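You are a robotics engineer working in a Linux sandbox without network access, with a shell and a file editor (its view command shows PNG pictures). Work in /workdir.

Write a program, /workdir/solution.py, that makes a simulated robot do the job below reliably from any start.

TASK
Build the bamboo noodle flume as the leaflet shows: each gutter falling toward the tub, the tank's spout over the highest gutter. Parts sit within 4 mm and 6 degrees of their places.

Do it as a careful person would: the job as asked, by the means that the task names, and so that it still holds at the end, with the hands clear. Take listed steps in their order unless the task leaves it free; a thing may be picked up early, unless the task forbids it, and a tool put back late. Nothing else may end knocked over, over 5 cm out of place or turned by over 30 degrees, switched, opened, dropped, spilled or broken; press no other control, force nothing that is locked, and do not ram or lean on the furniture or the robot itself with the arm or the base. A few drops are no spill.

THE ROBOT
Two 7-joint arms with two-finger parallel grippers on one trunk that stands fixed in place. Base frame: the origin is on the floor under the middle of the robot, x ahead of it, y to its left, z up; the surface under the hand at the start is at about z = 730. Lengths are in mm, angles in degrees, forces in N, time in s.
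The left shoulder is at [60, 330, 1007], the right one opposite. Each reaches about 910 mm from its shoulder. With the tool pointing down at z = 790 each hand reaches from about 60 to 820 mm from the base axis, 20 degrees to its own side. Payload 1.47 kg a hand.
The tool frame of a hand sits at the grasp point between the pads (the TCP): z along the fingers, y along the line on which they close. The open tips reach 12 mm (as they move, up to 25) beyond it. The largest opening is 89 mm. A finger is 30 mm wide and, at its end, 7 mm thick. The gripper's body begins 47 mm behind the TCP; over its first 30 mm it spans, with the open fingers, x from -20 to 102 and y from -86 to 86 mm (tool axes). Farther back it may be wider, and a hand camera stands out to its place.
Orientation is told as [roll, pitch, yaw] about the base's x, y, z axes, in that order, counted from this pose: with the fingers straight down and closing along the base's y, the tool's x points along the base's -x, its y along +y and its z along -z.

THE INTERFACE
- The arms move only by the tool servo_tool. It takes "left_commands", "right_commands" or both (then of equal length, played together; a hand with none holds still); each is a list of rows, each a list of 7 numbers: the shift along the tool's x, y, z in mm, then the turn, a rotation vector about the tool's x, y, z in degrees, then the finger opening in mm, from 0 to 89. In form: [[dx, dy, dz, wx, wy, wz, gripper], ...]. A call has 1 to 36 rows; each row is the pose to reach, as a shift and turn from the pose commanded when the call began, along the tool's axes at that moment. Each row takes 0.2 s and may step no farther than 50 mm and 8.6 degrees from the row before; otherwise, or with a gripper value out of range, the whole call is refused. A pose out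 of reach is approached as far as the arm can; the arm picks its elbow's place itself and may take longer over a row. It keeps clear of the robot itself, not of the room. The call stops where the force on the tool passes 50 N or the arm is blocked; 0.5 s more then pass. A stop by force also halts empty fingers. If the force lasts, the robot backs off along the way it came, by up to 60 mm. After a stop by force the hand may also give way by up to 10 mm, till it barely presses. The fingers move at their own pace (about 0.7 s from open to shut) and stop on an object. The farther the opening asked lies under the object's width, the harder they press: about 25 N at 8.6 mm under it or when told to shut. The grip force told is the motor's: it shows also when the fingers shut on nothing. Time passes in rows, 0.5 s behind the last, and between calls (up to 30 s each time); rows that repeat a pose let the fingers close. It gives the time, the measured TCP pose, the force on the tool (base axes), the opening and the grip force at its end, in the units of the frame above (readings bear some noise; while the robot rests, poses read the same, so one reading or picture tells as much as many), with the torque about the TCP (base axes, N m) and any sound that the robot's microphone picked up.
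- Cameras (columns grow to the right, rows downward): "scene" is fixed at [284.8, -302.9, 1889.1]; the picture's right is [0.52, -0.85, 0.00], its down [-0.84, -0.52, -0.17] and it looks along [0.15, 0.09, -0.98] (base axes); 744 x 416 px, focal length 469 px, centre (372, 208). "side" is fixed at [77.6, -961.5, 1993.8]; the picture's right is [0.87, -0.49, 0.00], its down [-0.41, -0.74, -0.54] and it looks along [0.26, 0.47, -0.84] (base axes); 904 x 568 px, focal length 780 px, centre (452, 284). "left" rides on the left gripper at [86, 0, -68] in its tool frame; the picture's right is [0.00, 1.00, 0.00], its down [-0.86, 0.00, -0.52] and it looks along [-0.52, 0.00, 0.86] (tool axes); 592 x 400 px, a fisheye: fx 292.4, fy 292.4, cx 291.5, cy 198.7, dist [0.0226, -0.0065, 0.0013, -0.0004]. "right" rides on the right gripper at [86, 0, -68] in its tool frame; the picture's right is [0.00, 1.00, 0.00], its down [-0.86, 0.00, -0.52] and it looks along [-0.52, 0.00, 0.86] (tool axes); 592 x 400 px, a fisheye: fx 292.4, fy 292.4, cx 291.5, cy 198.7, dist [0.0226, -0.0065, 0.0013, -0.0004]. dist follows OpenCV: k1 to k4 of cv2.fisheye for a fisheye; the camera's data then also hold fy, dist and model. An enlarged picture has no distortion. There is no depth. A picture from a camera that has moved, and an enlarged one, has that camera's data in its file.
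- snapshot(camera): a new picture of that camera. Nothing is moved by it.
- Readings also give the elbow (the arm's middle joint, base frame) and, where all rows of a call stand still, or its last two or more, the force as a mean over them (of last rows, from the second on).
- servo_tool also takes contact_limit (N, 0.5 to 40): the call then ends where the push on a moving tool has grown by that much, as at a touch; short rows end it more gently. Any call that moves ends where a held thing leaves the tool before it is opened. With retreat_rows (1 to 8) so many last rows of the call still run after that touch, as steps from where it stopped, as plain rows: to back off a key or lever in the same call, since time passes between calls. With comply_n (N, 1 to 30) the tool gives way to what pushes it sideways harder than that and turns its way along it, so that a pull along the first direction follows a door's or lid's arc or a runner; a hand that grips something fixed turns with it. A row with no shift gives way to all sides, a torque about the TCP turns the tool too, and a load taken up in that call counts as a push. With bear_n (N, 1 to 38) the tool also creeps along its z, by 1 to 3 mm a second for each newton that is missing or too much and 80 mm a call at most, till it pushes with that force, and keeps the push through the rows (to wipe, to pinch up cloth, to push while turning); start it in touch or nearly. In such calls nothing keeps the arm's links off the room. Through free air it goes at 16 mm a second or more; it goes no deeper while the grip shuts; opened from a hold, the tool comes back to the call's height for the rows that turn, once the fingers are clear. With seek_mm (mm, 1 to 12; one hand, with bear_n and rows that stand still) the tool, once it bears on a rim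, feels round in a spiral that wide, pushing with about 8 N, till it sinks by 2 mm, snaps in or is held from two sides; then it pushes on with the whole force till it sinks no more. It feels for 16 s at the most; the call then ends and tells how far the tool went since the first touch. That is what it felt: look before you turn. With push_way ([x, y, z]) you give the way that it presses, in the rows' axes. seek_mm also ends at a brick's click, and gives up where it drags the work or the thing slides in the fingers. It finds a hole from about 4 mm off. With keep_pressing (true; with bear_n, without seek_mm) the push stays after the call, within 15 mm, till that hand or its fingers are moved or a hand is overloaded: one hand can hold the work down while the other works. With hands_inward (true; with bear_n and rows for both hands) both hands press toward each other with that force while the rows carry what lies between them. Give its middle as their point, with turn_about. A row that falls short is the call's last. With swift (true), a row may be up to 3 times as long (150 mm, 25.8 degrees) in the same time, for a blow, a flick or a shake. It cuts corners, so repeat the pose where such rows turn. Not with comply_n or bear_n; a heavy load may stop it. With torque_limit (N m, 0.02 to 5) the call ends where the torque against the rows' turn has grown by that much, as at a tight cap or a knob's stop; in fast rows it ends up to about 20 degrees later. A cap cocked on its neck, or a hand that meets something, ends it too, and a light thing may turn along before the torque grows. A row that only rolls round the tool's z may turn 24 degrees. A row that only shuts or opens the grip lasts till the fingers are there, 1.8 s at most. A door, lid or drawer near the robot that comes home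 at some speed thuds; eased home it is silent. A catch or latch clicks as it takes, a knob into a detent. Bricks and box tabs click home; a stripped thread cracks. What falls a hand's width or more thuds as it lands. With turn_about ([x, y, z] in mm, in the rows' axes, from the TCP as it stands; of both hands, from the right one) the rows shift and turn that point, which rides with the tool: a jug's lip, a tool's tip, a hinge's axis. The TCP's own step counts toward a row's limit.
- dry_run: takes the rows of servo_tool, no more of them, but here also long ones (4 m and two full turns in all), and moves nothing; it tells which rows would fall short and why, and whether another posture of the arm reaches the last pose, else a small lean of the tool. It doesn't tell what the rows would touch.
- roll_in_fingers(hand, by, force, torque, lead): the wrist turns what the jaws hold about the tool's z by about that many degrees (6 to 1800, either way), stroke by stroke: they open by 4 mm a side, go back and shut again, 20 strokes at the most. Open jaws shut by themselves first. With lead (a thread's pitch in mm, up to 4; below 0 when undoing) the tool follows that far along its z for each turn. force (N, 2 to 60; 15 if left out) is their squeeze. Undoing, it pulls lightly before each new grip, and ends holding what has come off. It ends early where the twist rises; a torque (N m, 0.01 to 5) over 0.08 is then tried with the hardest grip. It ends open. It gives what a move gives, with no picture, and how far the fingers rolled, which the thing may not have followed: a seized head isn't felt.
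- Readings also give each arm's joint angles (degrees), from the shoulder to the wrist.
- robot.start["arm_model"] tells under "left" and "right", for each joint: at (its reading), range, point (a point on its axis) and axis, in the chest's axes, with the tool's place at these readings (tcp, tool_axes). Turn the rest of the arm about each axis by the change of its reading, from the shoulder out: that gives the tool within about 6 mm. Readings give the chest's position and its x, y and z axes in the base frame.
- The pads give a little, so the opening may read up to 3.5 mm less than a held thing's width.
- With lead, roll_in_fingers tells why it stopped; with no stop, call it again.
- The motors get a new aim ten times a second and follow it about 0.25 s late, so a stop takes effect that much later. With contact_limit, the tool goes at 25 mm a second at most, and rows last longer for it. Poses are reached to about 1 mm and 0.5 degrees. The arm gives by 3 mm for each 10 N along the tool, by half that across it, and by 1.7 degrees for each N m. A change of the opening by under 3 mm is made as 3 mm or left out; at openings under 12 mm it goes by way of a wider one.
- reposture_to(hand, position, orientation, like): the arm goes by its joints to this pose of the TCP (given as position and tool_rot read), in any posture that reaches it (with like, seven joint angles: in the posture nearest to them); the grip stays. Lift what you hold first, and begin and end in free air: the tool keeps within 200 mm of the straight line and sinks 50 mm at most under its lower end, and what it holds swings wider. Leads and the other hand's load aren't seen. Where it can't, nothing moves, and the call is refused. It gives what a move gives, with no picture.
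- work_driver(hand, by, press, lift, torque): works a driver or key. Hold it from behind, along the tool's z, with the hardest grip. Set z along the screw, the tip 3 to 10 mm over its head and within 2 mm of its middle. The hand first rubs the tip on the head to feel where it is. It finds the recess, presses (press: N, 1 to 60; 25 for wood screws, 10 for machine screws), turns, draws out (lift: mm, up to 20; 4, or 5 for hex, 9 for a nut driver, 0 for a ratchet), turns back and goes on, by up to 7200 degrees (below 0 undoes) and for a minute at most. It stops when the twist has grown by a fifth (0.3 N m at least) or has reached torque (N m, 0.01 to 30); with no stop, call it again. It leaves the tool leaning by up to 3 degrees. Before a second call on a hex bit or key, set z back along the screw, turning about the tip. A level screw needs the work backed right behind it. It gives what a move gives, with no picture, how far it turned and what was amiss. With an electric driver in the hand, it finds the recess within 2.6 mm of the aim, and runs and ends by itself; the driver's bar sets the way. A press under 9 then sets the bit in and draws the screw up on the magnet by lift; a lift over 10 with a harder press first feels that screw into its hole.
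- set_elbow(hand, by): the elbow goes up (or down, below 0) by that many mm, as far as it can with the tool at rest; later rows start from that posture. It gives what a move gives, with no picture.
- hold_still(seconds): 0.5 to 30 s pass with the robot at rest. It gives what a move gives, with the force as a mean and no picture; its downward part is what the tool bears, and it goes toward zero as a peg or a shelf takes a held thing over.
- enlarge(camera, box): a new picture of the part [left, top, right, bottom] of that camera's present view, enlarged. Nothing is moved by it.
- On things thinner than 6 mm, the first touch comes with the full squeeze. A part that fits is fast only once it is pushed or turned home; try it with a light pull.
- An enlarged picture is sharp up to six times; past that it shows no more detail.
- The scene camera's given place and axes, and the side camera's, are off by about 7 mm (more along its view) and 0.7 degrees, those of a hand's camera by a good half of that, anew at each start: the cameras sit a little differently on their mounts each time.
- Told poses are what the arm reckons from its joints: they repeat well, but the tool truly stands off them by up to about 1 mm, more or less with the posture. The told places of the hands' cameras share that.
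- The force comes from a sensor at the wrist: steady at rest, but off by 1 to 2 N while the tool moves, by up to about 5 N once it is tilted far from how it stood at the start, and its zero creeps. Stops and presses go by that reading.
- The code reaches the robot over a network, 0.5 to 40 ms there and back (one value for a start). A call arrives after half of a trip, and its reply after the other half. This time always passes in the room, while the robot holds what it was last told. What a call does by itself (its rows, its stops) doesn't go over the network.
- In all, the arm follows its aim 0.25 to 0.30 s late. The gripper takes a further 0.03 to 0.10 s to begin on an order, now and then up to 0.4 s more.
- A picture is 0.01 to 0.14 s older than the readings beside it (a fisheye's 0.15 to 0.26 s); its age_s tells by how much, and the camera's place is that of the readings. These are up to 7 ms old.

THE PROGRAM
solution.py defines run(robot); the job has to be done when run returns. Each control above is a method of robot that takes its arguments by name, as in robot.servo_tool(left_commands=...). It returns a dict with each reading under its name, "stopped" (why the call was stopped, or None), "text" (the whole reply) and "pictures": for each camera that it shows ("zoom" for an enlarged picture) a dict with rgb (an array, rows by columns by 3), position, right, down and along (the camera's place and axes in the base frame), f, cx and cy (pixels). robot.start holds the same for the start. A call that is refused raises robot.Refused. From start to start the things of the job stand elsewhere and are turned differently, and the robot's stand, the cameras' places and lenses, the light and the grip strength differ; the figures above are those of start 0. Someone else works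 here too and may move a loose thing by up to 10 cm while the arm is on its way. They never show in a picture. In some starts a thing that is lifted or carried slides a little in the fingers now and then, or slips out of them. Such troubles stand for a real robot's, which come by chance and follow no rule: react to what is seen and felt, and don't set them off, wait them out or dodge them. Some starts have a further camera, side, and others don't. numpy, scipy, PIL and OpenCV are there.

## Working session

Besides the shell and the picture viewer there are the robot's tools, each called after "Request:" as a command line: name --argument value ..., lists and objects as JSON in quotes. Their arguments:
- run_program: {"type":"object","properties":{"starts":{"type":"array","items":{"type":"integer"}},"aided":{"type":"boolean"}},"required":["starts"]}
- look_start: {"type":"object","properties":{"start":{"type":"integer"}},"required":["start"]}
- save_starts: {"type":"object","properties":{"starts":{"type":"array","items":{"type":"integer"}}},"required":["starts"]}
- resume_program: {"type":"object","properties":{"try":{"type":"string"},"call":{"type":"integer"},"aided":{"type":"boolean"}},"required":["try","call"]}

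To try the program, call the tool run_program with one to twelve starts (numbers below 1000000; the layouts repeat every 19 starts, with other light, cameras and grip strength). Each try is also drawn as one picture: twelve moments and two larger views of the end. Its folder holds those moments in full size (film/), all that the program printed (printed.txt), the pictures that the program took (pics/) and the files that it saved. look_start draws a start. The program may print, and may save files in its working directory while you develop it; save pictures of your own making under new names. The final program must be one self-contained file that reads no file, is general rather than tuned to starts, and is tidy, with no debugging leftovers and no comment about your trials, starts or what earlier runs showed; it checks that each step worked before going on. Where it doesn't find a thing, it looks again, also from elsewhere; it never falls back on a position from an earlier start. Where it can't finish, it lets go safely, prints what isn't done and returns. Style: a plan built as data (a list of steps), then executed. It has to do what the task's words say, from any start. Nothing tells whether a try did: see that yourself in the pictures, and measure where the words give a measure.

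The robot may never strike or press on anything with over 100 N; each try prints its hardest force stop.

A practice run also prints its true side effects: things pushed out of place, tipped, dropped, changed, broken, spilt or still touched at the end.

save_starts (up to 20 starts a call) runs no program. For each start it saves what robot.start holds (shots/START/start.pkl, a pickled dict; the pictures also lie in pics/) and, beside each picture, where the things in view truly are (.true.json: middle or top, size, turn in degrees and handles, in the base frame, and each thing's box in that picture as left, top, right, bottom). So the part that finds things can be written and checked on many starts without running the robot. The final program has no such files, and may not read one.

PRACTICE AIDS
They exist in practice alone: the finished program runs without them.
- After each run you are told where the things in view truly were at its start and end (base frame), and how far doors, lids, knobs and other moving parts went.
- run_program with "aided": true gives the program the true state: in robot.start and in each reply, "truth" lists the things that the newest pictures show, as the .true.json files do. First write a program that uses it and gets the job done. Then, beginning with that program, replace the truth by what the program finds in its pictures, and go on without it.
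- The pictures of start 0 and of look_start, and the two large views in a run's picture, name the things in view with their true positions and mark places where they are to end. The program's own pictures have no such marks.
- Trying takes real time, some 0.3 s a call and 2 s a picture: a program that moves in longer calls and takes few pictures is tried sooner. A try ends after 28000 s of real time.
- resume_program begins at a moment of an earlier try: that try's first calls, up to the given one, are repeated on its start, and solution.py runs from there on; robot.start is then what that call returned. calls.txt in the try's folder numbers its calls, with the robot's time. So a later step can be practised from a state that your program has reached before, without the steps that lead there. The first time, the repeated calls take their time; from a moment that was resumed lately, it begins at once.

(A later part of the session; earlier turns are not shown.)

```bash
cd /workdir; cat src/4_hand.py
```

```text
# ---------------------------------------------------------------------------------------------
# The arms
# ---------------------------------------------------------------------------------------------

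class Trouble(Exception):
    """Something didn't go as planned; the step is begun again from a fresh look."""


class Slipped(Trouble):
    """The part has left the fingers."""


class Moved(Trouble):
    """A thing isn't where it was thought to be."""


FINGERS_DOWN = np.diag([1.0, -1.0, -1.0])
TOLD_ZERO = np.diag([-1.0, 1.0, -1.0])
CAMERA_AT, CAMERA_PITCH = np.array([86.0, 0.0, -68.0]), 31.0
TALLEST_PART = 170.0


def attitude(heading, lean=0.0, roll=0.0):
    """The camera is on the side of the heading; with a lean the fingers point that way too."""
    return Rotation.from_euler("ZXY", [heading, roll, -lean], degrees=True).as_matrix() @ FINGERS_DOWN


def ramp(excess, scale):
    return (max(excess, 0.0) / scale) ** 2


class Hand:
    UPPER_ARM, FOREARM, WRIST_LENGTH, WRIST_OFFSET, FOREARM_KINK = 297.7, 351.2, 247.0, 76.0, 12.75

    def __init__(self, robot, side):
        self.robot, self.side = robot, side
        self.sign = 1 if side == "left" else -1
        self.shoulder = np.array([60.0, 330.0 * self.sign, 1007.0])
        self.mount = np.zeros(6)
        self.load = None                            # the part in the fingers
        self.held = None                            # its pose in the tool's frame
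        self.grip = None                            # the way that it is held
        self.whole_view = None                      # the last picture that wasn't enlarged
        self.parked = self.at_rest = self.fell_short = False
        self.read(robot.start)
        self.opening = float(np.clip(self.gap, 0, 89))

    def read(self, reply):
        told = Rotation.from_euler("xyz", reply[f"{self.side}_tool_rot"], degrees=True)
        self.tool = Pose(reply[f"{self.side}_position"], told.as_matrix() @ TOLD_ZERO)
        self.gap, self.elbow = reply[f"{self.side}_finger_gap"], reply[f"{self.side}_elbow"]
        self.joints, self.at_rest = np.array(reply[f"{self.side}_joint angles"]), False
        if self.load:
            self.load.pose = self.tool * self.held

    def call(self, control, **arguments):
        try:
            reply = getattr(self.robot, control)(**arguments)
        except self.robot.Refused as refusal:
            raise Trouble(f"the robot refused {control}: {refusal}") from None
        if control not in ("snapshot", "enlarge"):
            self.read(reply)
        return reply

    def azimuth(self, point):
        return bearing(point - self.shoulder)

    @property
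    def is_wound_up(self):
        """Whether the shoulder has twisted toward its stops, the wrist has flipped over, or the
        arm has fallen short of a goal since it was last unfolded."""
        return abs(self.joints[2]) > 90 or self.joints[5] < 0 or self.fell_short

    # What the arm can do

    def posture(self, tool):
        """With the elbow up: the wrist, the elbow, the wrist's bend and the hand's twist."""
        x, _, z = tool.R.T
        heel = tool.p - self.WRIST_LENGTH * z
        forearm = unit(heel - self.shoulder)
        for _ in range(3):
            offset = unit(forearm - forearm @ z * z)
            wrist = heel - self.WRIST_OFFSET * offset
            span = np.linalg.norm(wrist - self.shoulder)
            ahead = (wrist - self.shoulder) / span
            up = unit(EZ - ahead[2] * ahead)
            cosine = (self.FOREARM ** 2 + span ** 2 - self.UPPER_ARM ** 2) / (2 * self.FOREARM * span)
            dip = np.arccos(np.clip(cosine, -1, 1))
            axis = dip + np.radians(self.FOREARM_KINK)
            forearm = np.cos(axis) * ahead - np.sin(axis) * up
        elbow = wrist - self.FOREARM * (np.cos(dip) * ahead - np.sin(dip) * up)
        bend = np.degrees(np.arctan2(-z @ (np.sin(axis) * ahead + np.cos(axis) * up), z @ forearm))
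        return wrist, elbow, bend, angle_between(x, offset)

    def spare_reach(self, tool):
        return self.UPPER_ARM + self.FOREARM - np.linalg.norm(self.posture(tool)[0] - self.shoulder)

    def strain(self, tool):
        """0 for an easy pose, more near the arm's limits, infinite beyond them."""
        wrist, _, bend, twist = self.posture(tool)
        span = np.linalg.norm(wrist - self.shoulder)
        spare = self.UPPER_ARM + self.FOREARM - span
        off_other_arm = np.hypot(*(wrist - self.shoulder * [1, -1, 1])[:2])
        if spare < 5 or span < 170 or off_other_arm < 240 or not 10 < bend < 150 or twist > 160:
            return np.inf
        return (ramp(45 - spare, 20) + ramp(230 - span, 30) + ramp(300 - off_other_arm, 40)
                + ramp(30 - bend, 10) + ramp(twist - 90, 40))

    def body_points(self, tool):
        """Points of the gripper's body and of the forearm's underside."""
        wrist, elbow, _, _ = self.posture(tool)
        side = 45 * unit(np.cross(wrist - elbow, EZ))
        under = [spaced(wrist, elbow, 20) + shift for shift in (-62 * EZ, side - 40 * EZ, -side - 40 * EZ)]
        return np.vstack([tool.out(GRIPPER_BODY), *under])

    def crowding(self, tool, gaps, relief):
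        """0 if the hand has ample room at and above this pose, infinite if it would touch."""
        fingers = tool.out(np.vstack([p for gap in gaps for p in finger_parts(round(gap))]))
        body, least = self.body_points(tool), np.inf
        for margin, cost in ((2, 9), (4, 5), (8, 2), (12, 0.7), (20, 0)):
            if ((fingers[:, 2] < relief.under(fingers, margin) + 1).any()
                    or (body[:, 2] < relief.under(body, margin + 4) + margin / 2 + 4).any()):
                break
            least = cost
        return least

    def clear_height(self, tool, relief, margin, floor=TABLE):
        """The lowest height of this pose at which hand and load clear everything by the margin."""
        own = [*finger_parts(round(self.gap)), *finger_parts(round(self.opening))]
        if self.load:
            own.append(self.held.out(self.load.shape.cloud[::23]))
        points = np.vstack([tool.out(np.vstack(own)), self.body_points(tool)])
        ground = np.maximum(relief.under(points, margin), floor)
        return tool.p[2] + (ground + margin - points[:, 2]).max()

    def within_reach(self, tool):
        """The pose, drawn toward the shoulder as far as the arm needs."""
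        inward = unit((self.shoulder - tool.p) * [1, 1, 0])
        for _ in range(40):
            if self.spare_reach(tool) > 20:
                break
            tool = tool.shifted(10 * inward)
        return tool

    def top_reach(self, tool, height):
        """That height, or else the highest above the pose at which the arm can hold the tool so."""
        while height > tool.p[2] and self.spare_reach(tool.at_height(height)) < 8:
            height -= 5
        return height

    def between(self, a, b, step, turn_step):
        """Poses from a (left out) to b; the hand turns the way that keeps clear of its stop."""
        ends = []
        for pose in (a, b):
            angles = Rotation.from_matrix(pose.R @ FINGERS_DOWN).as_euler("ZXY", degrees=True)
            azimuth = self.azimuth(pose.p - self.WRIST_LENGTH * pose.R[:, 2])
            ends.append(np.r_[pose.p, azimuth + wrap(angles[0] - azimuth), -angles[2], angles[1]])
        change = ends[1] - ends[0]
        count = np.ceil(max(np.linalg.norm(change[:3]) / step, np.abs(change[3:]).sum() / turn_step, 1))
        return [Pose(v[:3], attitude(*v[3:])) for v in np.linspace(*ends, int(count) + 1)[1:]]

    def route(self, goal, relief, floor):
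        """Waypoints that rise, cross over everything and come down above the goal."""
        start, best = self.tool, None
        if np.linalg.norm((goal.p - start.p)[:2]) < 25:
            floor = TABLE
        for margin, pull in itertools.product((26, 14, 8), (0, 60, 130, 220)):
            corners = [start, goal]
            if pull:
                corners[1:1] = [c.shifted(pull * unit((self.shoulder - c.p) * [1, 1, 0]))
                                if self.spare_reach(c) < 200 else c for c in corners]
            track = [start] + [p for a, b in zip(corners, corners[1:]) for p in self.between(a, b, 22, 7)]
            heights = np.array([max(self.clear_height(p, relief, margin),
                                    self.top_reach(p, self.clear_height(p, relief, margin, floor - margin)))
                                for p in track])
            heights[[0, -1]] = np.maximum(heights[[0, -1]], [start.p[2], goal.p[2]])
            padded = np.pad(heights, 1, "edge")
            heights = np.max([padded[:-2], heights, padded[2:]], 0)
            heights = np.minimum(np.maximum.accumulate(heights), np.maximum.accumulate(heights[::-1])[::-1])
            track = [p.at_height(z) for p, z in zip(track, heights)]
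            spare = min(self.spare_reach(p) for p in track)
            if best is None or spare > best[0]:
                best = spare, track
            if spare > 6:
                break
        return best[1]

    def viewpoint(self, point, relief, distance, aside, slant):
        """The cost and the pose to look down on a point at a slant; aside turns it round that point."""
        options = []
        for lean, swing in itertools.product(range(-10, 31 + slant, 10), (0, -30, 30, -60, 60)):
            heading = self.azimuth(point) + aside + swing
            R = attitude(heading, lean)
            sight = attitude(heading, lean - CAMERA_PITCH + 8)[:, 2]
            wish = Pose(point - distance * sight - R @ CAMERA_AT, R)
            tool = self.within_reach(wish)
            tool = self.within_reach(tool.at_height(max(tool.p[2], self.clear_height(tool, relief, 26))))
            cost = np.linalg.norm(tool.p - wish.p) / 40 + abs(abs(lean - 25) - slant) / 12 + abs(swing) / 40
            options.append((cost + self.strain(tool), tool))
        return min(options, key=lambda option: option[0])

    # What the arm does

    def send(self, poses, **options):
        """Follows poses that lie a row apart; returns why the arm stopped, or None."""
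        self.parked = False
        for first in range(0, len(poses), 20):
            rows, undo = [], self.tool.inverse()
            for pose in self.between(self.tool, poses[first], 48, 8.3) + poses[first + 1:first + 20]:
                move = undo * pose
                rotation = Rotation.from_matrix(move.R).as_rotvec(degrees=True)
                rows.append([*map(float, move.p), *map(float, rotation), self.opening])
            reply = self.call("servo_tool", **{f"{self.side}_commands": rows}, **options)
            if self.load and (self.gap < self.grip.least_gap or "left the tool" in str(reply["stopped"])):
                raise Slipped(f"the {self.load.kind} slipped out of the fingers")
            if reply["stopped"]:
                return reply["stopped"]
            if np.linalg.norm(self.tool.p - pose.p) > 8:
                break
        return None

    def go(self, *waypoints, careful=False):
        """Moves through free air; if careful, slowly and only till it touches something."""
        step = 5 if careful else 30 if self.load else 40
        poses = [p for a, b in zip((self.tool, *waypoints), waypoints)
                 for p in self.between(a, b, step, step / 4 if careful else 7.5)]
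        if self.send(poses, **({"contact_limit": 8} if careful else {})):
            raise Trouble(f"the {self.side} hand met something on its way")
        if np.linalg.norm(self.tool.p - waypoints[-1].p) > 8:
            self.fell_short = True
            raise Trouble(f"the {self.side} arm can't reach its goal")

    def raise_elbow(self):
        sag = self.posture(self.tool)[1][2] - self.elbow[2]
        if sag > 40:
            before = self.joints, self.tool  # DEV
            self.call("set_elbow", hand=self.side, by=float(sag))
            note("elbow", self.side, sag, self.posture(self.tool)[1][2] - self.elbow[2], before[0].round(), self.joints.round(), self.tool.p - before[1].p)  # DEV

    def travel(self, goal, relief, floor=None, careful=False):
        """Goes to a pose over everything that is known, and no lower than the floor."""
        track = self.route(goal, relief, floor or TABLE + (70 if self.load else TALLEST_PART + 10))
        if track[0].p[2] > self.tool.p[2] + 2:
            self.go(track[0])
        self.raise_elbow()
        self.go(*track[1:])
        self.raise_elbow()
        if track[-1].p[2] > goal.p[2] + 2:
            self.go(goal, careful=careful)

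    def settle(self, goal, point):
        """Goes to a nearby pose and corrects it till a point of the tool's frame is in line."""
        self.go(goal, careful=True)
        for _ in range(3):
            miss = (goal.out(point) - self.tool.out(point)) * [1, 1, 0]
            if np.linalg.norm(miss) < 0.5:
                break
            self.go(self.tool.shifted(miss))

    def feel(self, shift, limit, step):
        """Goes straight on till it touches; returns whether it did."""
        poses = self.between(self.tool, self.tool.shifted(shift), step, 7.5)
        return self.send(poses, contact_limit=limit) is not None

    def rise(self, by):
        """Goes straight up, as far of that as the arm can."""
        height = max(self.top_reach(self.tool, self.tool.p[2] + by), self.tool.p[2] + min(by, 15))
        self.send(self.between(self.tool, self.tool.at_height(height), 30, 7.5))

    def set_opening(self, opening):
        self.opening = float(opening)
        self.send([self.tool] * 2)

    def look(self, points=None):
        """The camera's whole view, or an enlarged one of what lies around the points."""
        if not self.at_rest:
            self.call("hold_still", seconds=0.5)
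            self.at_rest = True
        if points is None:
            picture = self.call("snapshot", camera=self.side)["pictures"][self.side]
            self.whole_view = View(picture, self.tool, self.gap, self.mount)
            return self.whole_view
        whole = self.whole_view
        pixels = whole.project(whole.tool.out(self.tool.into(points)))
        size = np.array(whole.free.shape[::-1]) - 1
        lo = np.clip(pixels.min(0) - 14, 0, size - 100)
        hi = np.clip(pixels.max(0) + 14, lo + 100, size)
        reply = self.call("enlarge", camera=self.side, box=[int(v) for v in (*lo, *hi)])
        return View(reply["pictures"]["zoom"], self.tool, self.gap, self.mount)

    def rest_pose(self):
        place = np.array([240.0, 640.0 * self.sign, 1080.0])
        return Pose(place, attitude(self.azimuth(place), 10))

    def unfold(self):
        """Goes to the rest pose, in a posture with the elbow up and the joints in mid-range."""
        self.opening, self.fell_short = 89.0, False
        self.rise(max(1080 - self.tool.p[2], 1))
        rest = self.rest_pose()
        told = Rotation.from_matrix(rest.R @ TOLD_ZERO).as_euler("xyz", degrees=True)
        like = [-self.sign * self.azimuth(rest.p), -10, 0, 110, 0, 70, 0]
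        try:
            self.call("reposture_to", hand=self.side, position=rest.p.tolist(),
                      orientation=told.tolist(), like=like)
        except Trouble:
            self.send(self.between(self.tool, rest, 40, 7.5))
        self.parked = np.linalg.norm(self.tool.p - rest.p) < 30

    def park(self, relief):
        if not self.parked:
            try:
                self.travel(self.rest_pose(), relief)
                self.parked = not self.is_wound_up
            except Trouble as trouble:
                print(f"Parking: {trouble}")
        if not self.parked:
            note("UNFOLD", self.side, self.joints.round())  # DEV
            self.unfold()


# ---------------------------------------------------------------------------------------------
# Choosing hand and grasp
# ---------------------------------------------------------------------------------------------

class Grip(namedtuple("Grip", "anchor depth slope width play leans cost overhang", defaults=[0, np.inf])):
    """A way to hold a part.

    anchor: where the pads meet its upper edge; depth: how far below that they reach; slope: of a
    wall that is pinched; play: room at each side of the open fingers; overhang: how far leaning
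    pads may reach past the anchor, which lets them take the part where it lies on its side.
    """

    @property
    def opening(self):
        return min(self.width + 2 * self.play, 89)

    @property
    def least_gap(self):
        return max(self.width - 12, 0.3 * self.width)


LEANS, GUTTER_LEANS = (-30, -15, 0, 10, 20, 30, 40, 50), (-40, -30, -15, 0, 15, 30, 40)
ACROSS_LEANS = (-105, -90, -75, 75, 90, 105)
LYING_LEANS = (-52, -45, -38, -30, 45, 52, 60, *ACROSS_LEANS)


def post_grips(length):
    """A post is held at its shoulder. One that lies may also be taken across, anywhere along it,
    and a short one by its two ends, which needs no room beside it."""
    shoulder = length - PEG
    grips = [Grip((0, 0, shoulder), 32, 0, 28, 8, LEANS),
             Grip((0, 0, shoulder), 32, 0, 28, 7, LYING_LEANS, 3, 10.5)]
    grips += [Grip((0, 0, z), 32, 0, 28, 7, ACROSS_LEANS, cost + abs(z - 10 - length / 2) / 30, overhang)
              for z in np.arange(25, shoulder, 24) for cost, overhang in ((1, 10.5), (5, 4.5))]
    if shoulder < 86:
        grips += [Grip((x, 14, shoulder / 2), 6.5, 90, shoulder, 6, (0,), 18 + bool(x)) for x in (0, -7, 7)]
    return grips


def gutter_grips():
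    """A gutter is held across its rims. One that lies on its side is pinched by its upper wall:
    the deeper the pinch, which then passes between the feet, the more upright is the hand."""
    grips = [Grip(GUTTER_FRAME.p, 26, 0, 44, 8, GUTTER_LEANS)]
    grips += [Grip(GUTTER_FRAME.out(x * EX), 15, 0, 44, 7, GUTTER_LEANS, 2 + abs(x) / 30) for x in (0, -50, 50)]
    grips += [Grip(GUTTER_FRAME.out([x, 19.8, 0]), 13, 21, 6, 5, GUTTER_LEANS, 6 + abs(x) / 30)
              for x in (0, -40, 40)]
    for slope, depth in ((38, 22), (51, 27), (70, 31)):
        width = 22 - 18 * np.cos(np.radians(slope))
        anchor = GUTTER_FRAME.out(18 * EY + turn(-slope * EX) @ (width / 2 * EY))
        grips.append(Grip(anchor, depth, slope, width, 5, GUTTER_LEANS[1:-1], 5 + slope / 12))
    return grips


GRIPS = {
    **{kind: post_grips(SHAPES[kind].height) for kind in POSTS},
    "gutter": gutter_grips(),
    "tank": [Grip((0, 0, 80), 32, 0, 54, 8, LEANS),
             Grip((0, 0, 80), 36, 0, 54, 7, LYING_LEANS, 3, 18),
             Grip((0, 0, 80), 36, 0, 54, 7, LYING_LEANS, 7, 5),
             Grip((0, 0, 21), 30, 0, 54, 7, ACROSS_LEANS, 7, 5),
             Grip((0, 27, 40), 20, 90, 80, 4.5, (0,), 12)],
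    "cup": [Grip((0, 0, 55), 28, 0, 55, 8, LEANS),
            Grip((0, 23, 55), 18, 6, 8.5, 5, LEANS[:-1], 1.5),
            Grip((0, 0, 55), 30, 0, 55, 7, LYING_LEANS, 5, 18),
            Grip((0, 0, 55), 30, 0, 55, 7, LYING_LEANS, 9, 4),
            Grip((0, 25, 27.5), 18, 90, 55, 7, (0,), 12)],
    "lid": [Grip((0, 0, 27), 12, 0, 17.4, 9, LEANS)],
    "tub": [Grip((0, 51.6, 37.3), 20, 16, 7, 9.5, LEANS[:-1])],
    "basket": [Grip((0, 45.8, 43), 10, 19.5, 5.5, 6, LEANS[:-1])],
}

# grasp: the tool in the part's frame; direct: whether the goal is the part's place in the flume.
Plan = namedtuple("Plan", "cost hand thing grip grasp goal direct", defaults=[True])


@lru_cache(maxsize=None)
def grasps(kind):
    """(cost, grip, tool pose in the part's frame) for the ways to hold a part, the best first."""
    found = []
    headings = {0: (0,), 180: (0, 180), 360: range(0, 360, 15)}[SHAPES[kind].period]
    for grip in GRIPS[kind] + [grip._replace(play=3.5, cost=grip.cost + 3) for grip in GRIPS[kind]]:
        tip = tip_length(grip.width)
        pad = lattice([-15, 0, tip - 38], [15, 0, tip], 1)
        for lean, side in itertools.product(grip.leans, (-1, 1) if grip.slope else (1,)):
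            R = attitude(0, lean)
            x, _, z = (pad @ R.T).T
            ahead = -1 if lean < 0 else 1
            advance = min(-ahead * x[z <= z.min() + grip.depth].mean(), grip.overhang - (ahead * x).max())
            tool = Pose([ahead * advance, 0, -grip.depth - z.min()], R)
            fall = GUTTER_FRAME.R if kind == "gutter" and grip.slope else np.eye(3)
            wall = Pose(np.multiply(grip.anchor, [1, side, 1]), fall @ turn(-side * grip.slope * EX))
            cost = grip.cost + min((lean / (18 if grip.depth < 13 else 28)) ** 2, 8) + (lean < 0) * 0.3
            found += [(cost, grip, wall * Pose(R=spin(heading)) * tool) for heading in headings]
    return sorted(found, key=lambda grasp: grasp[0])


def way_out(pose, tool):
    """The way that the fingers leave a part: up, or along themselves if it isn't upright or if
    one of them is under it."""
    return EZ if pose.R[2, 2] > 0.99 and abs(tool.R[2, 1]) < 0.5 else -tool.R[:, 2]


def end_cost(hand, grip, pose, tool, relief):
    """The cost of taking or leaving a part at a pose, with the tool at the other pose: the arm's
    strain, the want of room for the hand, and what blocks the camera's sight."""
    hover = tool.shifted((grip.depth + 25) * way_out(pose, tool))
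    cost = hand.strain(tool) if tool.R[2, 2] < -0.45 else np.inf
    if cost < np.inf:
        cost = max(cost, hand.strain(hover))
    if cost < np.inf:
        cost += hand.crowding(tool, (grip.width, grip.opening), relief)
    if cost < np.inf:
        cost += min(hand.strain(tool.shifted(130 * EZ)), 4) / 4
        cost += 8 * relief.hides(tool.p + ring(15, 15, 6), tool.out(CAMERA_AT)).mean()
        if pose.R[2, 2] <= 0.99:
            cost += hand.crowding(hover, (grip.opening,), relief) / 4
    return cost + abs(wrap(bearing(tool.R[:, 0]) - hand.azimuth(tool.p))) / 150


def best_spin(hand, grip, grasp, kind, pose, relief, shunned=()):
    """The cost and the spin of a part at a pose that suits a grasp best, if the part is round.

    Grasps cost more for each of the shunned (hand, tool attitude) pairs that they resemble.
    """
    options = []
    for angle in (0,) if SHAPES[kind].period else bearing(pose.R[2]) + np.arange(0, 360, 10):
        turned = Pose(R=spin(angle))
        tool = pose * turned * grasp
        dislike = sum(1 + 3 * np.allclose(tool.R, R, atol=0.25) for h, R in shunned if h is hand)
        options.append((end_cost(hand, grip, pose, tool, relief) + dislike, turned))
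    return min(options, key=lambda option: option[0])


def plan_moves(hands, thing, goals, relief, shunned=()):
    """For each goal that one hand can bring a thing to, the cheapest plan."""
    options = list(itertools.product(grasps(thing.kind), hands))

    @lru_cache(maxsize=None)
    def taking(k):
        (_, grip, grasp), hand = options[k]
        return best_spin(hand, grip, grasp, thing.kind, thing.pose, relief, shunned)

    for goal in goals:
        best = Plan(np.inf, *[None] * 5)
        for k, ((cost, grip, grasp), hand) in enumerate(options):
            if cost >= best.cost:
                break
            extra, at_start = taking(k)
            if cost + extra < best.cost:
                leaving, at_goal = best_spin(hand, grip, grasp, thing.kind, goal, relief)
                if cost + extra + leaving < best.cost:
                    best = Plan(cost + extra + leaving, hand, thing, grip, at_start * grasp,
                                goal * at_goal * at_start.inverse())
        if best.hand:
            yield best
```

```bash
cd /workdir; cat src/5_job.py
```

```text
# ---------------------------------------------------------------------------------------------
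# The job
# ---------------------------------------------------------------------------------------------

# seat: the part's origin in the board's frame; entry: how far above the seat it meets what takes
# it; drop: how far above the seat it is let go; needs: the steps that it rests on or overlaps.
Step = namedtuple("Step", "name kind seat entry drop needs")


def post_step(number, kind):
    seat = (POST_XS[number - 1], FLUME_Y, HOLE_FLOOR)
    return Step(f"post {number}", kind, seat, BOARD_TOP - HOLE_FLOOR, 0, ())


def shoulder_of(post):
    return HOLE_FLOOR + SHAPES[post].height - PEG


def gutter_step(name, number, post, *overlapped):
    seat = (np.mean(POST_XS[number - 1:number + 1]), FLUME_Y, shoulder_of(post))
    return Step(name, "gutter", seat, PEG, 0, (f"post {number}", f"post {number + 1}", *overlapped))


TANK_SEAT = (POST_XS[6], FLUME_Y, shoulder_of("tank post"))
STEPS = [
    Step("tub", "tub", (TUB_X, FLUME_Y, RECESS_FLOOR), BOARD_TOP - RECESS_FLOOR, 0, ()),
    Step("basket", "basket", (TUB_X, FLUME_Y, RECESS_FLOOR + 8.3), 29, 3, ("tub",)),
    post_step(7, "tank post"),
    post_step(6, "long post"),
    post_step(5, "long post"),
    post_step(4, "medium post"),
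    post_step(3, "medium post"),
    post_step(2, "short post"),
    post_step(1, "short post"),
    gutter_step("lowest gutter", 1, "short post"),
    gutter_step("middle gutter", 3, "medium post", "lowest gutter"),
    gutter_step("highest gutter", 5, "long post", "middle gutter"),
    Step("tank", "tank", TANK_SEAT, PEG, 0, ("post 7", "highest gutter")),
    Step("lid", "lid", np.add(TANK_SEAT, [0, 0, 73]), 7, 0, ("tank",)),
    Step("first cup", "cup", (CUP_XS[1], CUP_Y, RECESS_FLOOR), BOARD_TOP - RECESS_FLOOR, 0, ()),
    Step("second cup", "cup", (CUP_XS[0], CUP_Y, RECESS_FLOOR), BOARD_TOP - RECESS_FLOOR, 0, ()),
]

SURVEY = {"right": [(370, -700), (630, -700), (630, -450), (630, -200), (370, -200), (370, -450)],
          "left": [(370, 300), (370, 50), (630, 50), (630, 300)]}
SURVEY_HEIGHT = 1050.0
PATCHES = lattice([400, -780], [700, 400], 300)
MOST_TRIES = 16
NUDGES = [(0, 0), (0, 0), *(1.6 * rays(4, -45)[[0, 2, 1, 3], :2]), (0, 0)]


def misfit(thing, goal):
    """How far (mm) and by what angle a thing is off a pose; a round thing's spin doesn't count."""
    axes = (2, 0) if thing.shape.period else (2,)
    return (np.linalg.norm(thing.middle - goal.out(thing.shape.height / 2 * EZ)),
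            max(angle_between(thing.pose.R[:, k], goal.R[:, k]) for k in axes))


def sits_at(thing, goal, leeway=1.0):
    shift, angle = misfit(thing, goal)
    return shift < 3.2 * leeway and angle < 4.5 * leeway


class Job:
    def __init__(self, robot):
        self.world = World()
        self.hands = [Hand(robot, "left"), Hand(robot, "right")]
        self.done = {}                              # step name: the part in its place
        self.doubted = set()                        # done steps whose parts may have been knocked
        self.tries = Counter()
        self.shunned = {step.name: [] for step in STEPS}    # the grasps that have failed in each

    def use(self, hand):
        """Gets the other hand out of this one's way, and this one out of a cramped posture."""
        for other in self.hands:
            if other is not hand or hand.is_wound_up:
                other.park(self.world.relief())
        return hand

    # Looking

    def sweep(self, shift=(0, 0)):
        views = []
        for hand in self.hands:
            self.use(hand).opening = 89.0
            for spot in np.add(SURVEY[hand.side], shift):
                goal = hand.within_reach(Pose([*spot, SURVEY_HEIGHT], attitude(0, 30)))
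                hand.travel(goal, self.world.relief(), SURVEY_HEIGHT - 30)
                views.append(hand.look())
        return views

    def calibration_views(self, hand):
        """Near views of the board with the hand turned to either side and leaning."""
        board, views = self.world.board.pose, []
        centre = board.out([np.clip(board.into(hand.shoulder)[0], -220, 220), 0, 0])
        for back, left, heading, lean in ((20, -60, -80, 0), (20, 0, 0, 0), (20, 60, 80, 0), (50, 0, 0, 30)):
            goal = hand.within_reach(Pose(centre + [-back, left, 225], attitude(heading, lean)))
            goal = goal.at_height(max(goal.p[2], hand.clear_height(goal, self.world.relief(), 30)))
            self.use(hand).travel(hand.within_reach(goal), self.world.relief(), TABLE + TALLEST_PART + 25)
            views.append(hand.look())
        return views

    def calibrate(self, views, relief):
        """Calibrates each camera on its own, as the arms needn't agree on where the board is."""
        board = self.world.board
        a, b = [calibrate(hand.mount, [v for v in views if v.mount is hand.mount], board.pose, relief)
                for hand in self.hands]
        board.pose = Pose((a.p + b.p) / 2, spin(bearing(a.R[:, 0] + b.R[:, 0])))
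        note("mounts", *[hand.mount for hand in self.hands], board, a.p - b.p, bearing((b.R.T @ a.R)[:, 0]))  # DEV

    def survey(self):
        world, views = self.world, []
        for hand in self.hands:
            hand.unfold()
        for shift in ((0, 0), (90, 120), (-40, -120)):
            views += self.sweep(shift)
            world.take_stock(views, ("board", "leaflet"))
            if not world.missing().keys() & {"board", "leaflet"}:
                break
        if world.board is None:
            raise Trouble("the board is nowhere to be seen")
        near = [view for hand in self.hands[::-1] for view in self.calibration_views(hand)]
        self.calibrate(views + near, Relief([]))
        world.take_stock(views + near[3::4])
        self.calibrate(views + near, world.relief(world.board))
        if world.missing().keys() - set(FITTINGS):
            world.take_stock(views + near + self.sweep((90, 120)))

    def move_over(self, point, hand=None, distance=230, aside=0, slant=0):
        """Aims a camera at a point from above: the given hand's, or that which gets there best."""
        relief = self.world.relief()
        options = [(h.viewpoint(point, relief, distance, aside, slant), h)
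                   for h in ([hand] if hand else self.hands)]
        (_, tool), hand = min(options, key=lambda option: option[0][0] + 0.5 * option[1].parked)
        self.use(hand).travel(tool, relief)
        if hand.opening < 89:
            hand.set_opening(89)
        return hand

    def scrutinize(self, thing):
        """Settles how a part lies by enlarged views from two sides; returns whether it is there."""
        hand, views, relief = None, [], self.world.relief(thing)
        for aside in (-50, 50):
            hand = self.move_over(thing.middle, hand, 200, aside, slant=25)
            views.append(hand.look(np.vstack([thing.hull, ring(thing.shape.radius, 0) + thing.middle])))
        quality, seen = fit_lookalikes(thing, views, relief)
        note("scrutiny", seen, quality)  # DEV
        if quality < 0.85:
            other = fit_from_afar(seen, views, relief)
            note("afar", other[1], other[0])  # DEV
            if other[0] > max(quality, 0.8) and self.world.could_rest(other[1]):
                quality, seen = other
        thing.pose = seen.pose
        if thing.ends_in_doubt and Thing(thing.kind, thing.pose * GUTTER_TWIN).tilt < 2.5:
            thing.pose = thing.pose * GUTTER_TWIN
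        if thing.tilt < 2.5:
            thing.pose = Pose(thing.pose.p, spin(bearing(thing.pose.R[:, 0])))
        return quality > 0.6

    def seek(self, views, centre):
        """Adds the missing parts that the views show around a spot, standing or fallen."""
        phantoms = {kind: [] for kind in SHAPES}
        for thing in self.world.discover(views, centre - 230, centre + 230, fallen_too=True):
            guess, earlier = thing.pose, phantoms[thing.kind]
            if len(earlier) > 2 or any(sits_at(thing, pose) for pose in earlier):
                self.world.things.remove(thing)
            elif thing.kind not in FITTINGS and not self.scrutinize(thing):
                self.world.things.remove(thing)
                earlier.append(guess)

    def search(self, kind, sweep_shift=(0, 0)):
        """Looks for a missing part: where it was, from above and from the sides, then all over."""
        world, views = self.world, []
        centre, wanted = world.last_seen.get(kind, world.board.pose.p)[:2], world.missing()[kind]
        for shift, aside in (((0, 0), 0), ((0, 90), -40), ((0, -90), 40), ((-80, 0), 0), ((80, 0), 0)):
            point = np.array([*(centre + shift), TABLE + 40])
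            views.append(self.move_over(point, distance=300, aside=aside).look())
            world.forget_absent(views[-1])
            if len(views) in (3, 5):
                self.seek(views, centre)
                if world.missing()[kind] < wanted:
                    return
        views += self.sweep(sweep_shift)
        for patch in sorted(PATCHES, key=lambda patch: np.linalg.norm(patch - centre)):
            if world.missing()[kind] >= wanted:
                self.seek(views, patch)

    def check_surroundings(self, view):
        """Finds again the parts that someone has moved; the plan is then made anew."""
        absent = self.world.forget_absent(view)
        for thing in absent:
            if self.world.missing()[thing.kind]:
                self.search(thing.kind)
        if absent:
            raise Moved(f"the {absent[0].kind} wasn't where it had been")

    def find_again(self, thing):
        self.world.forget(thing)
        self.search(thing.kind)

    def relocate(self, thing):
        """Learns how a part has come to lie, near its expected pose or elsewhere."""
        if not self.scrutinize(thing):
            self.find_again(thing)

    def look_anew(self, kind):
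        """Seeks the missing parts of a kind with fresh views, or else the loose ones."""
        if self.world.missing()[kind]:
            self.search(kind, (90, 120))
        else:
            for thing in self.world.loose(kind):
                self.find_again(thing)

    def confirm(self, thing, hand):
        """Refines a loose part's pose from an enlarged view."""
        starts = thing.shape.lookalikes(thing.pose)
        ways = (tumbling(thing.shape, thing.pose.R, 5) if thing.tilt > 0.1
                else np.vstack([sliding(thing.shape, 5), motions([2 * EZ])]))
        views = [hand.look(thing.hull)]
        quality, seen = best_fit(thing.kind, starts, views, self.world.relief(thing), ways, 7)
        note("confirm", seen, quality, seen.pose.p - thing.pose.p)  # DEV
        if quality < 0.6:
            self.find_again(thing)
            raise Moved(f"the {thing.kind} wasn't where it had been")
        thing.pose = seen.pose

    def locate_board(self, hand):
        """Takes the board's pose from a near view, which cancels the arm's own errors there."""
        world, view = self.world, hand.look()
        if hand.load:
            view = view.without(hand.load.hull)
        known, relief = world.board.pose.at_height(TABLE), world.relief(world.board, hand.load)
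        about = np.array([*hand.tool.p[:2], TABLE + BOARD_TOP])
        ways, quality = motions([4 * EX, 4 * EY, 2 * EZ], [0.6 * EZ]), 0.5
        for reach, if_under in ((0, 1), (16, 0.75), (104, 0.45)):
            if not 0 < quality < if_under:
                return
            shifts = lattice([-reach, -reach, 0], [reach, reach, 0], 8)
            quality, seen = best_fit("board", map(known.shifted, shifts), [view], relief, ways, 8, about,
                                     least=14 + reach)
            note("board", quality, seen.pose.out(known.into(about)) - about)  # DEV
            if quality > (0.85 if reach else 0.75):
                world.set_board(seen.pose)
                return

    def locate_load(self, hand):
        """Measures how the part sits in the fingers, where it may have slid or turned."""
        thing, (x, y, z) = hand.load, hand.tool.R.T
        views = [hand.look(np.vstack([thing.hull, thing.hull - 15 * EZ]))]
        about, relief = hand.tool.out(10 * EZ), self.world.relief(thing)
        if share_in_sight(thing, views[0], relief) < 0.55:
            return
        swing = min(6.0, np.degrees(5 / max(thing.shape.height, thing.shape.radius)))
        rolls = thing.kind == "gutter" or hand.grip.slope != 0
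        turns = [swing * y, (5 if rolls else 0.7) * x] + [2 * z] * bool(thing.shape.period or rolls)
        ways = motions([3 * x, 1.5 * y, 3 * z], turns)
        quality, seen = best_fit(thing.kind, [thing.pose], views, relief, ways, 6, about)
        for pitches in ((0,), (-2 * swing, 2 * swing, -4 * swing, 4 * swing)):
            if quality > 0.9:
                break
            starts = [thing.pose.turned(turn(pitch * y + roll * x), about).shifted(-slide * EZ)
                      for pitch in pitches for slide in range(-5, 31, 5)
                      for roll in ((0, -10, 10, -20, 20) if rolls else (0,))]
            other = best_fit(thing.kind, starts, views, relief, ways, 6, about, least=25)
            if other[0] > max(quality + 0.08, 0.72):
                quality, seen = other
        note("load", thing.kind, quality, "foot", (seen.pose.p - thing.pose.p) @ spin(bearing(x)), "rot", Rotation.from_matrix(hand.tool.R.T @ seen.pose.R @ thing.pose.R.T @ hand.tool.R).as_rotvec(degrees=True), hand.gap)  # DEV
        if quality > 0.6:
            hand.held, thing.pose = hand.tool.inverse() * seen.pose, seen.pose

    def look_at_seat(self, thing, step, hand):
        """Fits a part near its seat in an enlarged view; returns the quality and the fitted part.
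        A view of the tank counts only if it shows the spout, whichever way that points."""
        self.locate_board(hand)
        goal, shape = self.world.board.pose * Pose(step.seat), thing.shape
        swing = min(4.0, np.degrees(4 / max(shape.height, shape.radius)))
        ways = motions(3.5 * np.eye(3), [swing * EX, swing * EY] + [2 * swing * EZ] * bool(shape.period))
        starts = [goal.shifted(z * EZ) for z in (0, step.entry / 2, step.entry)]
        if thing.kind == "tank":
            starts += [goal * Pose(R=spin(angle)) for angle in range(8, 360, 8)]
        view, relief = hand.look(thing.hull), self.world.relief(thing)
        quality, seen = best_fit(thing.kind, starts, [view], relief, ways)
        if thing.kind == "tank" and not shows_spin(seen, view, relief):
            quality = 0.0
        note("verify", step.name, quality, goal.into(seen.middle) - thing.shape.height / 2 * EZ, Rotation.from_matrix(goal.R.T @ seen.pose.R).as_rotvec(degrees=True))  # DEV
        return quality, seen

    def verify(self, thing, step, hand=None):
        """Counts a step as done if its part is seen on the seat, and else learns where that is.
        The given hand first looks from where it stands."""
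        world, seat = self.world, Pose(step.seat)
        for aside in (None, 0, 60, -60)[hand is None:]:
            if aside is not None:
                hand = self.move_over(thing.pose.out(thing.shape.height * EZ), hand, 180, aside, slant=25)
            quality, seen = self.look_at_seat(thing, step, hand)
            if quality > 0.6 and sits_at(seen, world.board.pose * seat):
                break
        else:
            self.undo(step.name)
            thing.pose = seen.pose if quality > 0.6 else thing.pose
            self.relocate(thing)
            if thing not in world.things or not sits_at(thing, world.board.pose * seat, 1.2):
                raise Moved(f"the {thing.kind} isn't in its place")
        thing.seat, thing.pose = seat, world.board.pose * seat
        self.done[step.name] = thing

    # Handling

    def choose(self, things, goal, shunned, direct=True):
        """The best plan for one of the things. Where it is awkward or impossible to bring one
        straight to the goal, the plan may end on the table, where it can be gripped anew."""
        plans = [plan for thing in things if direct and not thing.ends_in_doubt
                 for plan in plan_moves(self.hands, thing, [goal], self.world.relief(thing), shunned)]
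        if not any(plan.cost < 14 for plan in plans):
            plans += [plan for thing in things for plan in self.relays(thing, goal, shunned)]
        return min(plans, key=lambda plan: plan.cost, default=None)

    def relays(self, thing, goal, shunned):
        """A few plans that leave a thing on the table: upright, where a hand can take it on to
        the goal, or else still lying, where a hand has the room to stand it up."""
        relief, plans = self.world.relief(thing), []
        cleared = self.world.relief(thing, *self.world.strays())
        for lying in (False, True)[:1 + (thing.tilt > 45)]:
            rests = self.world.resting_places(thing, thing.flat_attitude if lying else np.eye(3))
            for first in plan_moves(self.hands, thing, itertools.islice(rests, 120), relief, shunned):
                laid = Thing(thing.kind, first.goal)
                then = Pose([*laid.middle[:2], TABLE], goal.R) if lying else goal
                plans += [first._replace(cost=first.cost + onward.cost + 3 + 6 * lying, direct=False)
                          for onward in plan_moves(self.hands, laid, [then], cleared)]
                if len(plans) == 10:
                    break
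            if any(plan.cost < 25 for plan in plans):
                break
        return plans

    def take(self, plan):
        """Grips the part and lifts it a little."""
        hand, thing, grip = self.use(plan.hand), plan.thing, plan.grip
        tool = thing.pose * plan.grasp
        back = way_out(thing.pose, tool)
        hover = tool.shifted((grip.depth + 25) * back)
        hand.opening = grip.opening
        hand.travel(hover, self.world.relief(), careful=True)
        self.check_surroundings(hand.look())
        self.confirm(thing, hand)
        planned, tool = tool, thing.pose * plan.grasp
        if (np.linalg.norm(tool.p - planned.p) > 12 or not np.allclose(tool.R, planned.R, atol=0.3)
                or hand.crowding(tool.shifted(2 * EZ), (grip.width,), self.world.relief(thing)) == np.inf):
            raise Moved(f"the {thing.kind} wasn't where it had been")
        hand.settle(tool.shifted((grip.depth + 15) * back), np.zeros(3))
        if hand.feel(back * (back @ (tool.p - hand.tool.p)), 5, 5) and back @ (hand.tool.p - tool.p) > 3:
            hand.go(hover)
            raise Trouble(f"the fingers met something above the {thing.kind}")
        hand.set_opening(0)
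        note("gap", hand.gap, hand.tool.p - tool.p)  # DEV
        if not max(grip.least_gap, grip.width - 6) <= hand.gap <= grip.width + 5:
            hand.set_opening(grip.opening)
            hand.go(hover)
            raise Trouble(f"the fingers didn't close on the {thing.kind}")
        held = hand.tool.inverse() * thing.pose
        centred = (plan.grasp.inverse().p[1] - held.p[1]) * EY
        hand.load, hand.held, hand.grip = thing, held.shifted(centred), grip
        if hand.feel(22 * EZ, 12, 5):
            raise Trouble(f"the {thing.kind} is stuck")
        expected = thing.middle
        self.locate_load(hand)
        if (expected - thing.middle)[2] > 0.55 * grip.depth:
            raise Trouble(f"the {thing.kind} has slid to the fingertips")

    def goal_for_load(self, hand, goal):
        """The goal, spun to suit the way that the part now sits in the hand; None if none does."""
        cost, turned = best_spin(hand, hand.grip, hand.held.inverse(), hand.load.kind, goal,
                                 self.world.relief(hand.load))
        return goal * turned if cost < np.inf else None

    def set_down(self, hand, goal, entry=0.0, drop=0.0, on_board=False):
        """Brings the load over its goal, lines it up by eye and lowers it till it rests there."""
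        world, thing = self.world, hand.load
        seat = world.board.pose.inverse() * goal

        def height():
            return thing.pose.p[2] - goal.p[2] - drop

        hand.travel(goal.shifted((entry + 32) * EZ) * hand.held.inverse(), world.relief(thing), careful=True)
        self.locate_load(hand)
        for nudge in NUDGES:
            for _ in range(3):
                if on_board:
                    self.locate_board(hand)
                    goal = world.board.pose * seat
                shift, angle = misfit(thing, goal.at_height(thing.pose.p[2]))
                hand.settle(goal.shifted([*nudge, entry + 7]) * hand.held.inverse(), hand.held.p)
                if shift < 4 and angle < 3:
                    break
                self.locate_load(hand)
            hand.feel(-(height() + (0 if drop else 5)) * EZ, 5, 2)
            note("lowered", thing.kind, height(), (thing.pose.p - goal.p)[:2], nudge)  # DEV
            if 2 < height() < entry - 1 and not drop:
                hand.feel(-(height() + 4) * EZ, 10, 1.5)
                note("pressed", thing.kind, height(), (thing.pose.p - goal.p)[:2], nudge)  # DEV
            self.locate_load(hand)
            if height() < (2.8 if on_board else 7):
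                self.let_go(hand)
                thing.pose = goal.shifted((thing.pose.p - goal.p) * [1, 1, 0])
                return
            hand.rise(max(entry + 12 - drop - height(), 8))
            self.locate_load(hand)
        raise Trouble(f"the {thing.kind} doesn't go into its place")

    def let_go(self, hand):
        back, hand.load = way_out(hand.load.pose, hand.tool), None
        hand.set_opening(hand.grip.opening)
        hand.send(hand.between(hand.tool, hand.tool.shifted((hand.grip.depth + 16) * back), 8, 7.5))

    def put_aside(self, hand, origin):
        """Leaves the load where it came from, or else at a free spot, or else right below."""
        thing = hand.load
        places = itertools.islice(self.world.resting_places(thing), 60)
        if origin.R[2, 2] > 0.999 and origin.p[2] < TABLE + HOLE_FLOOR + 3:
            places = itertools.chain([origin], places)
        goals = filter(None, (self.goal_for_load(hand, place) for place in places))
        for goal in itertools.islice(goals, 3):
            try:
                self.set_down(hand, goal, BOARD_TOP - HOLE_FLOOR if goal.p[2] > TABLE + 4 else 0)
                return
            except Slipped:
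                raise
            except Trouble as trouble:
                print(f"Putting the {thing.kind} aside: {trouble}")
        hand.feel((TABLE - 5 - thing.hull[:, 2].min()) * EZ, 5, 4)
        self.let_go(hand)

    def move(self, plan, step=None):
        """Carries out a plan that ends on a step's seat, or on the table; the hand ends empty."""
        hand, thing, origin = plan.hand, plan.thing, plan.thing.pose
        try:
            try:
                self.take(plan)
                goal = self.goal_for_load(hand, plan.goal)
                if goal is None:
                    raise Trouble(f"the {thing.kind} sits badly in the fingers")
                if step:                            # a part that is dropped lands nearer the hand
                    to_hand = unit(((goal * hand.held.inverse()).p - goal.p) * [1, 1, 0])
                    aim = goal.shifted(-step.drop * (EZ + 0.4 * to_hand))
                    self.set_down(hand, aim, step.entry, step.drop, True)
                else:
                    self.set_down(hand, goal)
            except Trouble as trouble:
                if not isinstance(trouble, (Moved, Slipped)):
                    self.doubt(hand.tool.p, 120)
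                if hand.load and not isinstance(trouble, Slipped):
                    note("ASIDE", trouble)  # DEV
                    self.put_aside(hand, origin)
                raise
        except Slipped:
            note("SLIP", thing, hand.tool)  # DEV
            hand.load = None
            self.doubt(thing.middle, 170)
            hand.rise(40)
            self.find_again(thing)
            raise

    # Going through the steps

    def options(self, step):
        """What may be moved for a step, as (parts, the step that they are for, whether they may go
        there now). Parts that lie on the board are in the way and come first; those that stand
        close to the wanted ones come last."""
        def aside(things):
            for thing in things:
                own = next(s for s in STEPS if s.kind == thing.kind and s.name not in self.done)
                if self.tries[own.name] < MOST_TRIES:
                    yield [thing], own, own is step and strays == [thing]

        strays, wanted = self.world.strays(), self.world.loose(step.kind)
        yield from aside(strays)
        yield wanted, step, True
        yield from aside(self.world.neighbours(wanted))

    def next_plan(self, step):
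        """The next move for a step, and the step that the moved part is for. A part that stands is
        looked at from afar before the plan is final."""
        for things, purpose, direct in self.options(step):
            goal = self.world.board.pose * Pose(np.add(purpose.seat, purpose.drop * EZ))
            plan = self.choose(things, goal, self.shunned[purpose.name], direct)
            self.tries[purpose.name] += plan is not None
            if plan and plan.thing.tilt < 15:
                self.check_surroundings(self.move_over(plan.thing.middle, plan.hand).look())
                self.confirm(plan.thing, plan.hand)
                plan = self.choose([plan.thing], goal, self.shunned[purpose.name], direct)
            if plan:
                return plan, purpose
        self.tries[step.name] += MOST_TRIES // 4
        self.look_anew(step.kind)
        raise Moved(f"no {step.kind} was seen where a hand could take it")

    def attempt(self, step):
        """Makes one move for a step, unless its part is there already, and checks the outcome."""
        for thing in self.world.loose(step.kind):
            if sits_at(thing, self.world.board.pose * Pose(step.seat)):
                self.tries[step.name] += 1
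                self.verify(thing, step)
                return
        plan, purpose = self.next_plan(step)
        thing, tool = plan.thing, plan.thing.pose * plan.grasp
        if thing in self.world.strays():
            self.doubt(thing.middle, max(thing.shape.height / 2, thing.shape.radius) + 25)
        note("plan", step.name, plan.hand.side, plan.cost, plan.direct, tool, plan.goal * plan.grasp, thing.kind)  # DEV
        try:
            self.move(plan, step if plan.direct else None)
        except Trouble as trouble:
            if not isinstance(trouble, (Moved, Slipped)):
                self.shunned[purpose.name].append((plan.hand, tool.R))
            raise
        if plan.direct:
            self.verify(thing, step, plan.hand)
        elif thing.tilt > 45:
            self.relocate(thing)

    def doubt(self, point, reach):
        """Notes that the placed parts around a point may have been knocked."""
        self.doubted |= {name for name, thing in self.done.items()
                         if np.hypot(*(thing.hull - point)[:, :2].T).min() < reach}

    def inspect(self, step):
        """Settles a doubt. A covered part can't be seen; it is judged by the part on top of it."""
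        self.doubted.remove(step.name)
        if step.name in self.done and not self.world.is_covered(self.done[step.name]):
            self.verify(self.done[step.name], step)

    def undo(self, name):
        """Counts a step as not done, and with it those that need it."""
        if name in self.done:
            self.done.pop(name).seat = None
            for step in STEPS:
                if name in step.needs:
                    self.undo(step.name)

    def work(self):
        """Settles the doubts from the top down, and does the open steps in their order."""
        while True:
            tasks = [(self.inspect, s) for s in STEPS[::-1] if s.name in self.doubted]
            tasks += [(self.attempt, s) for s in STEPS if s.name not in self.done
                      and self.tries[s.name] < MOST_TRIES and self.done.keys() >= set(s.needs)]
            if not tasks:
                return
            action, step = tasks[0]
            try:
                action(step)
            except Trouble as trouble:
                print(f"{step.name}: {trouble}")
                note("TROUBLE", step.name, trouble)  # DEV
                if not isinstance(trouble, (Moved, Slipped)):
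                    self.clear_hands()

    def build(self):
        """Builds the flume and then looks it over, till a look finds nothing more to do."""
        self.survey()
        self.work()
        for _ in range(3):
            self.doubted, tries = set(self.done), self.tries.copy()
            self.work()
            if self.tries == tries:
                return

    def clear_hands(self):
        for hand in self.hands:
            try:
                hand.park(self.world.relief())
            except Trouble as trouble:
                print(f"Parking: {trouble}")


def run(robot):
    job = Job(robot)
    try:
        job.build()
    except Trouble as trouble:
        print(f"Stopped: {trouble}")
    job.clear_hands()
    left = [step.name for step in STEPS if step.name not in job.done]
    print("Not done: " + ", ".join(left) if left else "The flume is built.")
```

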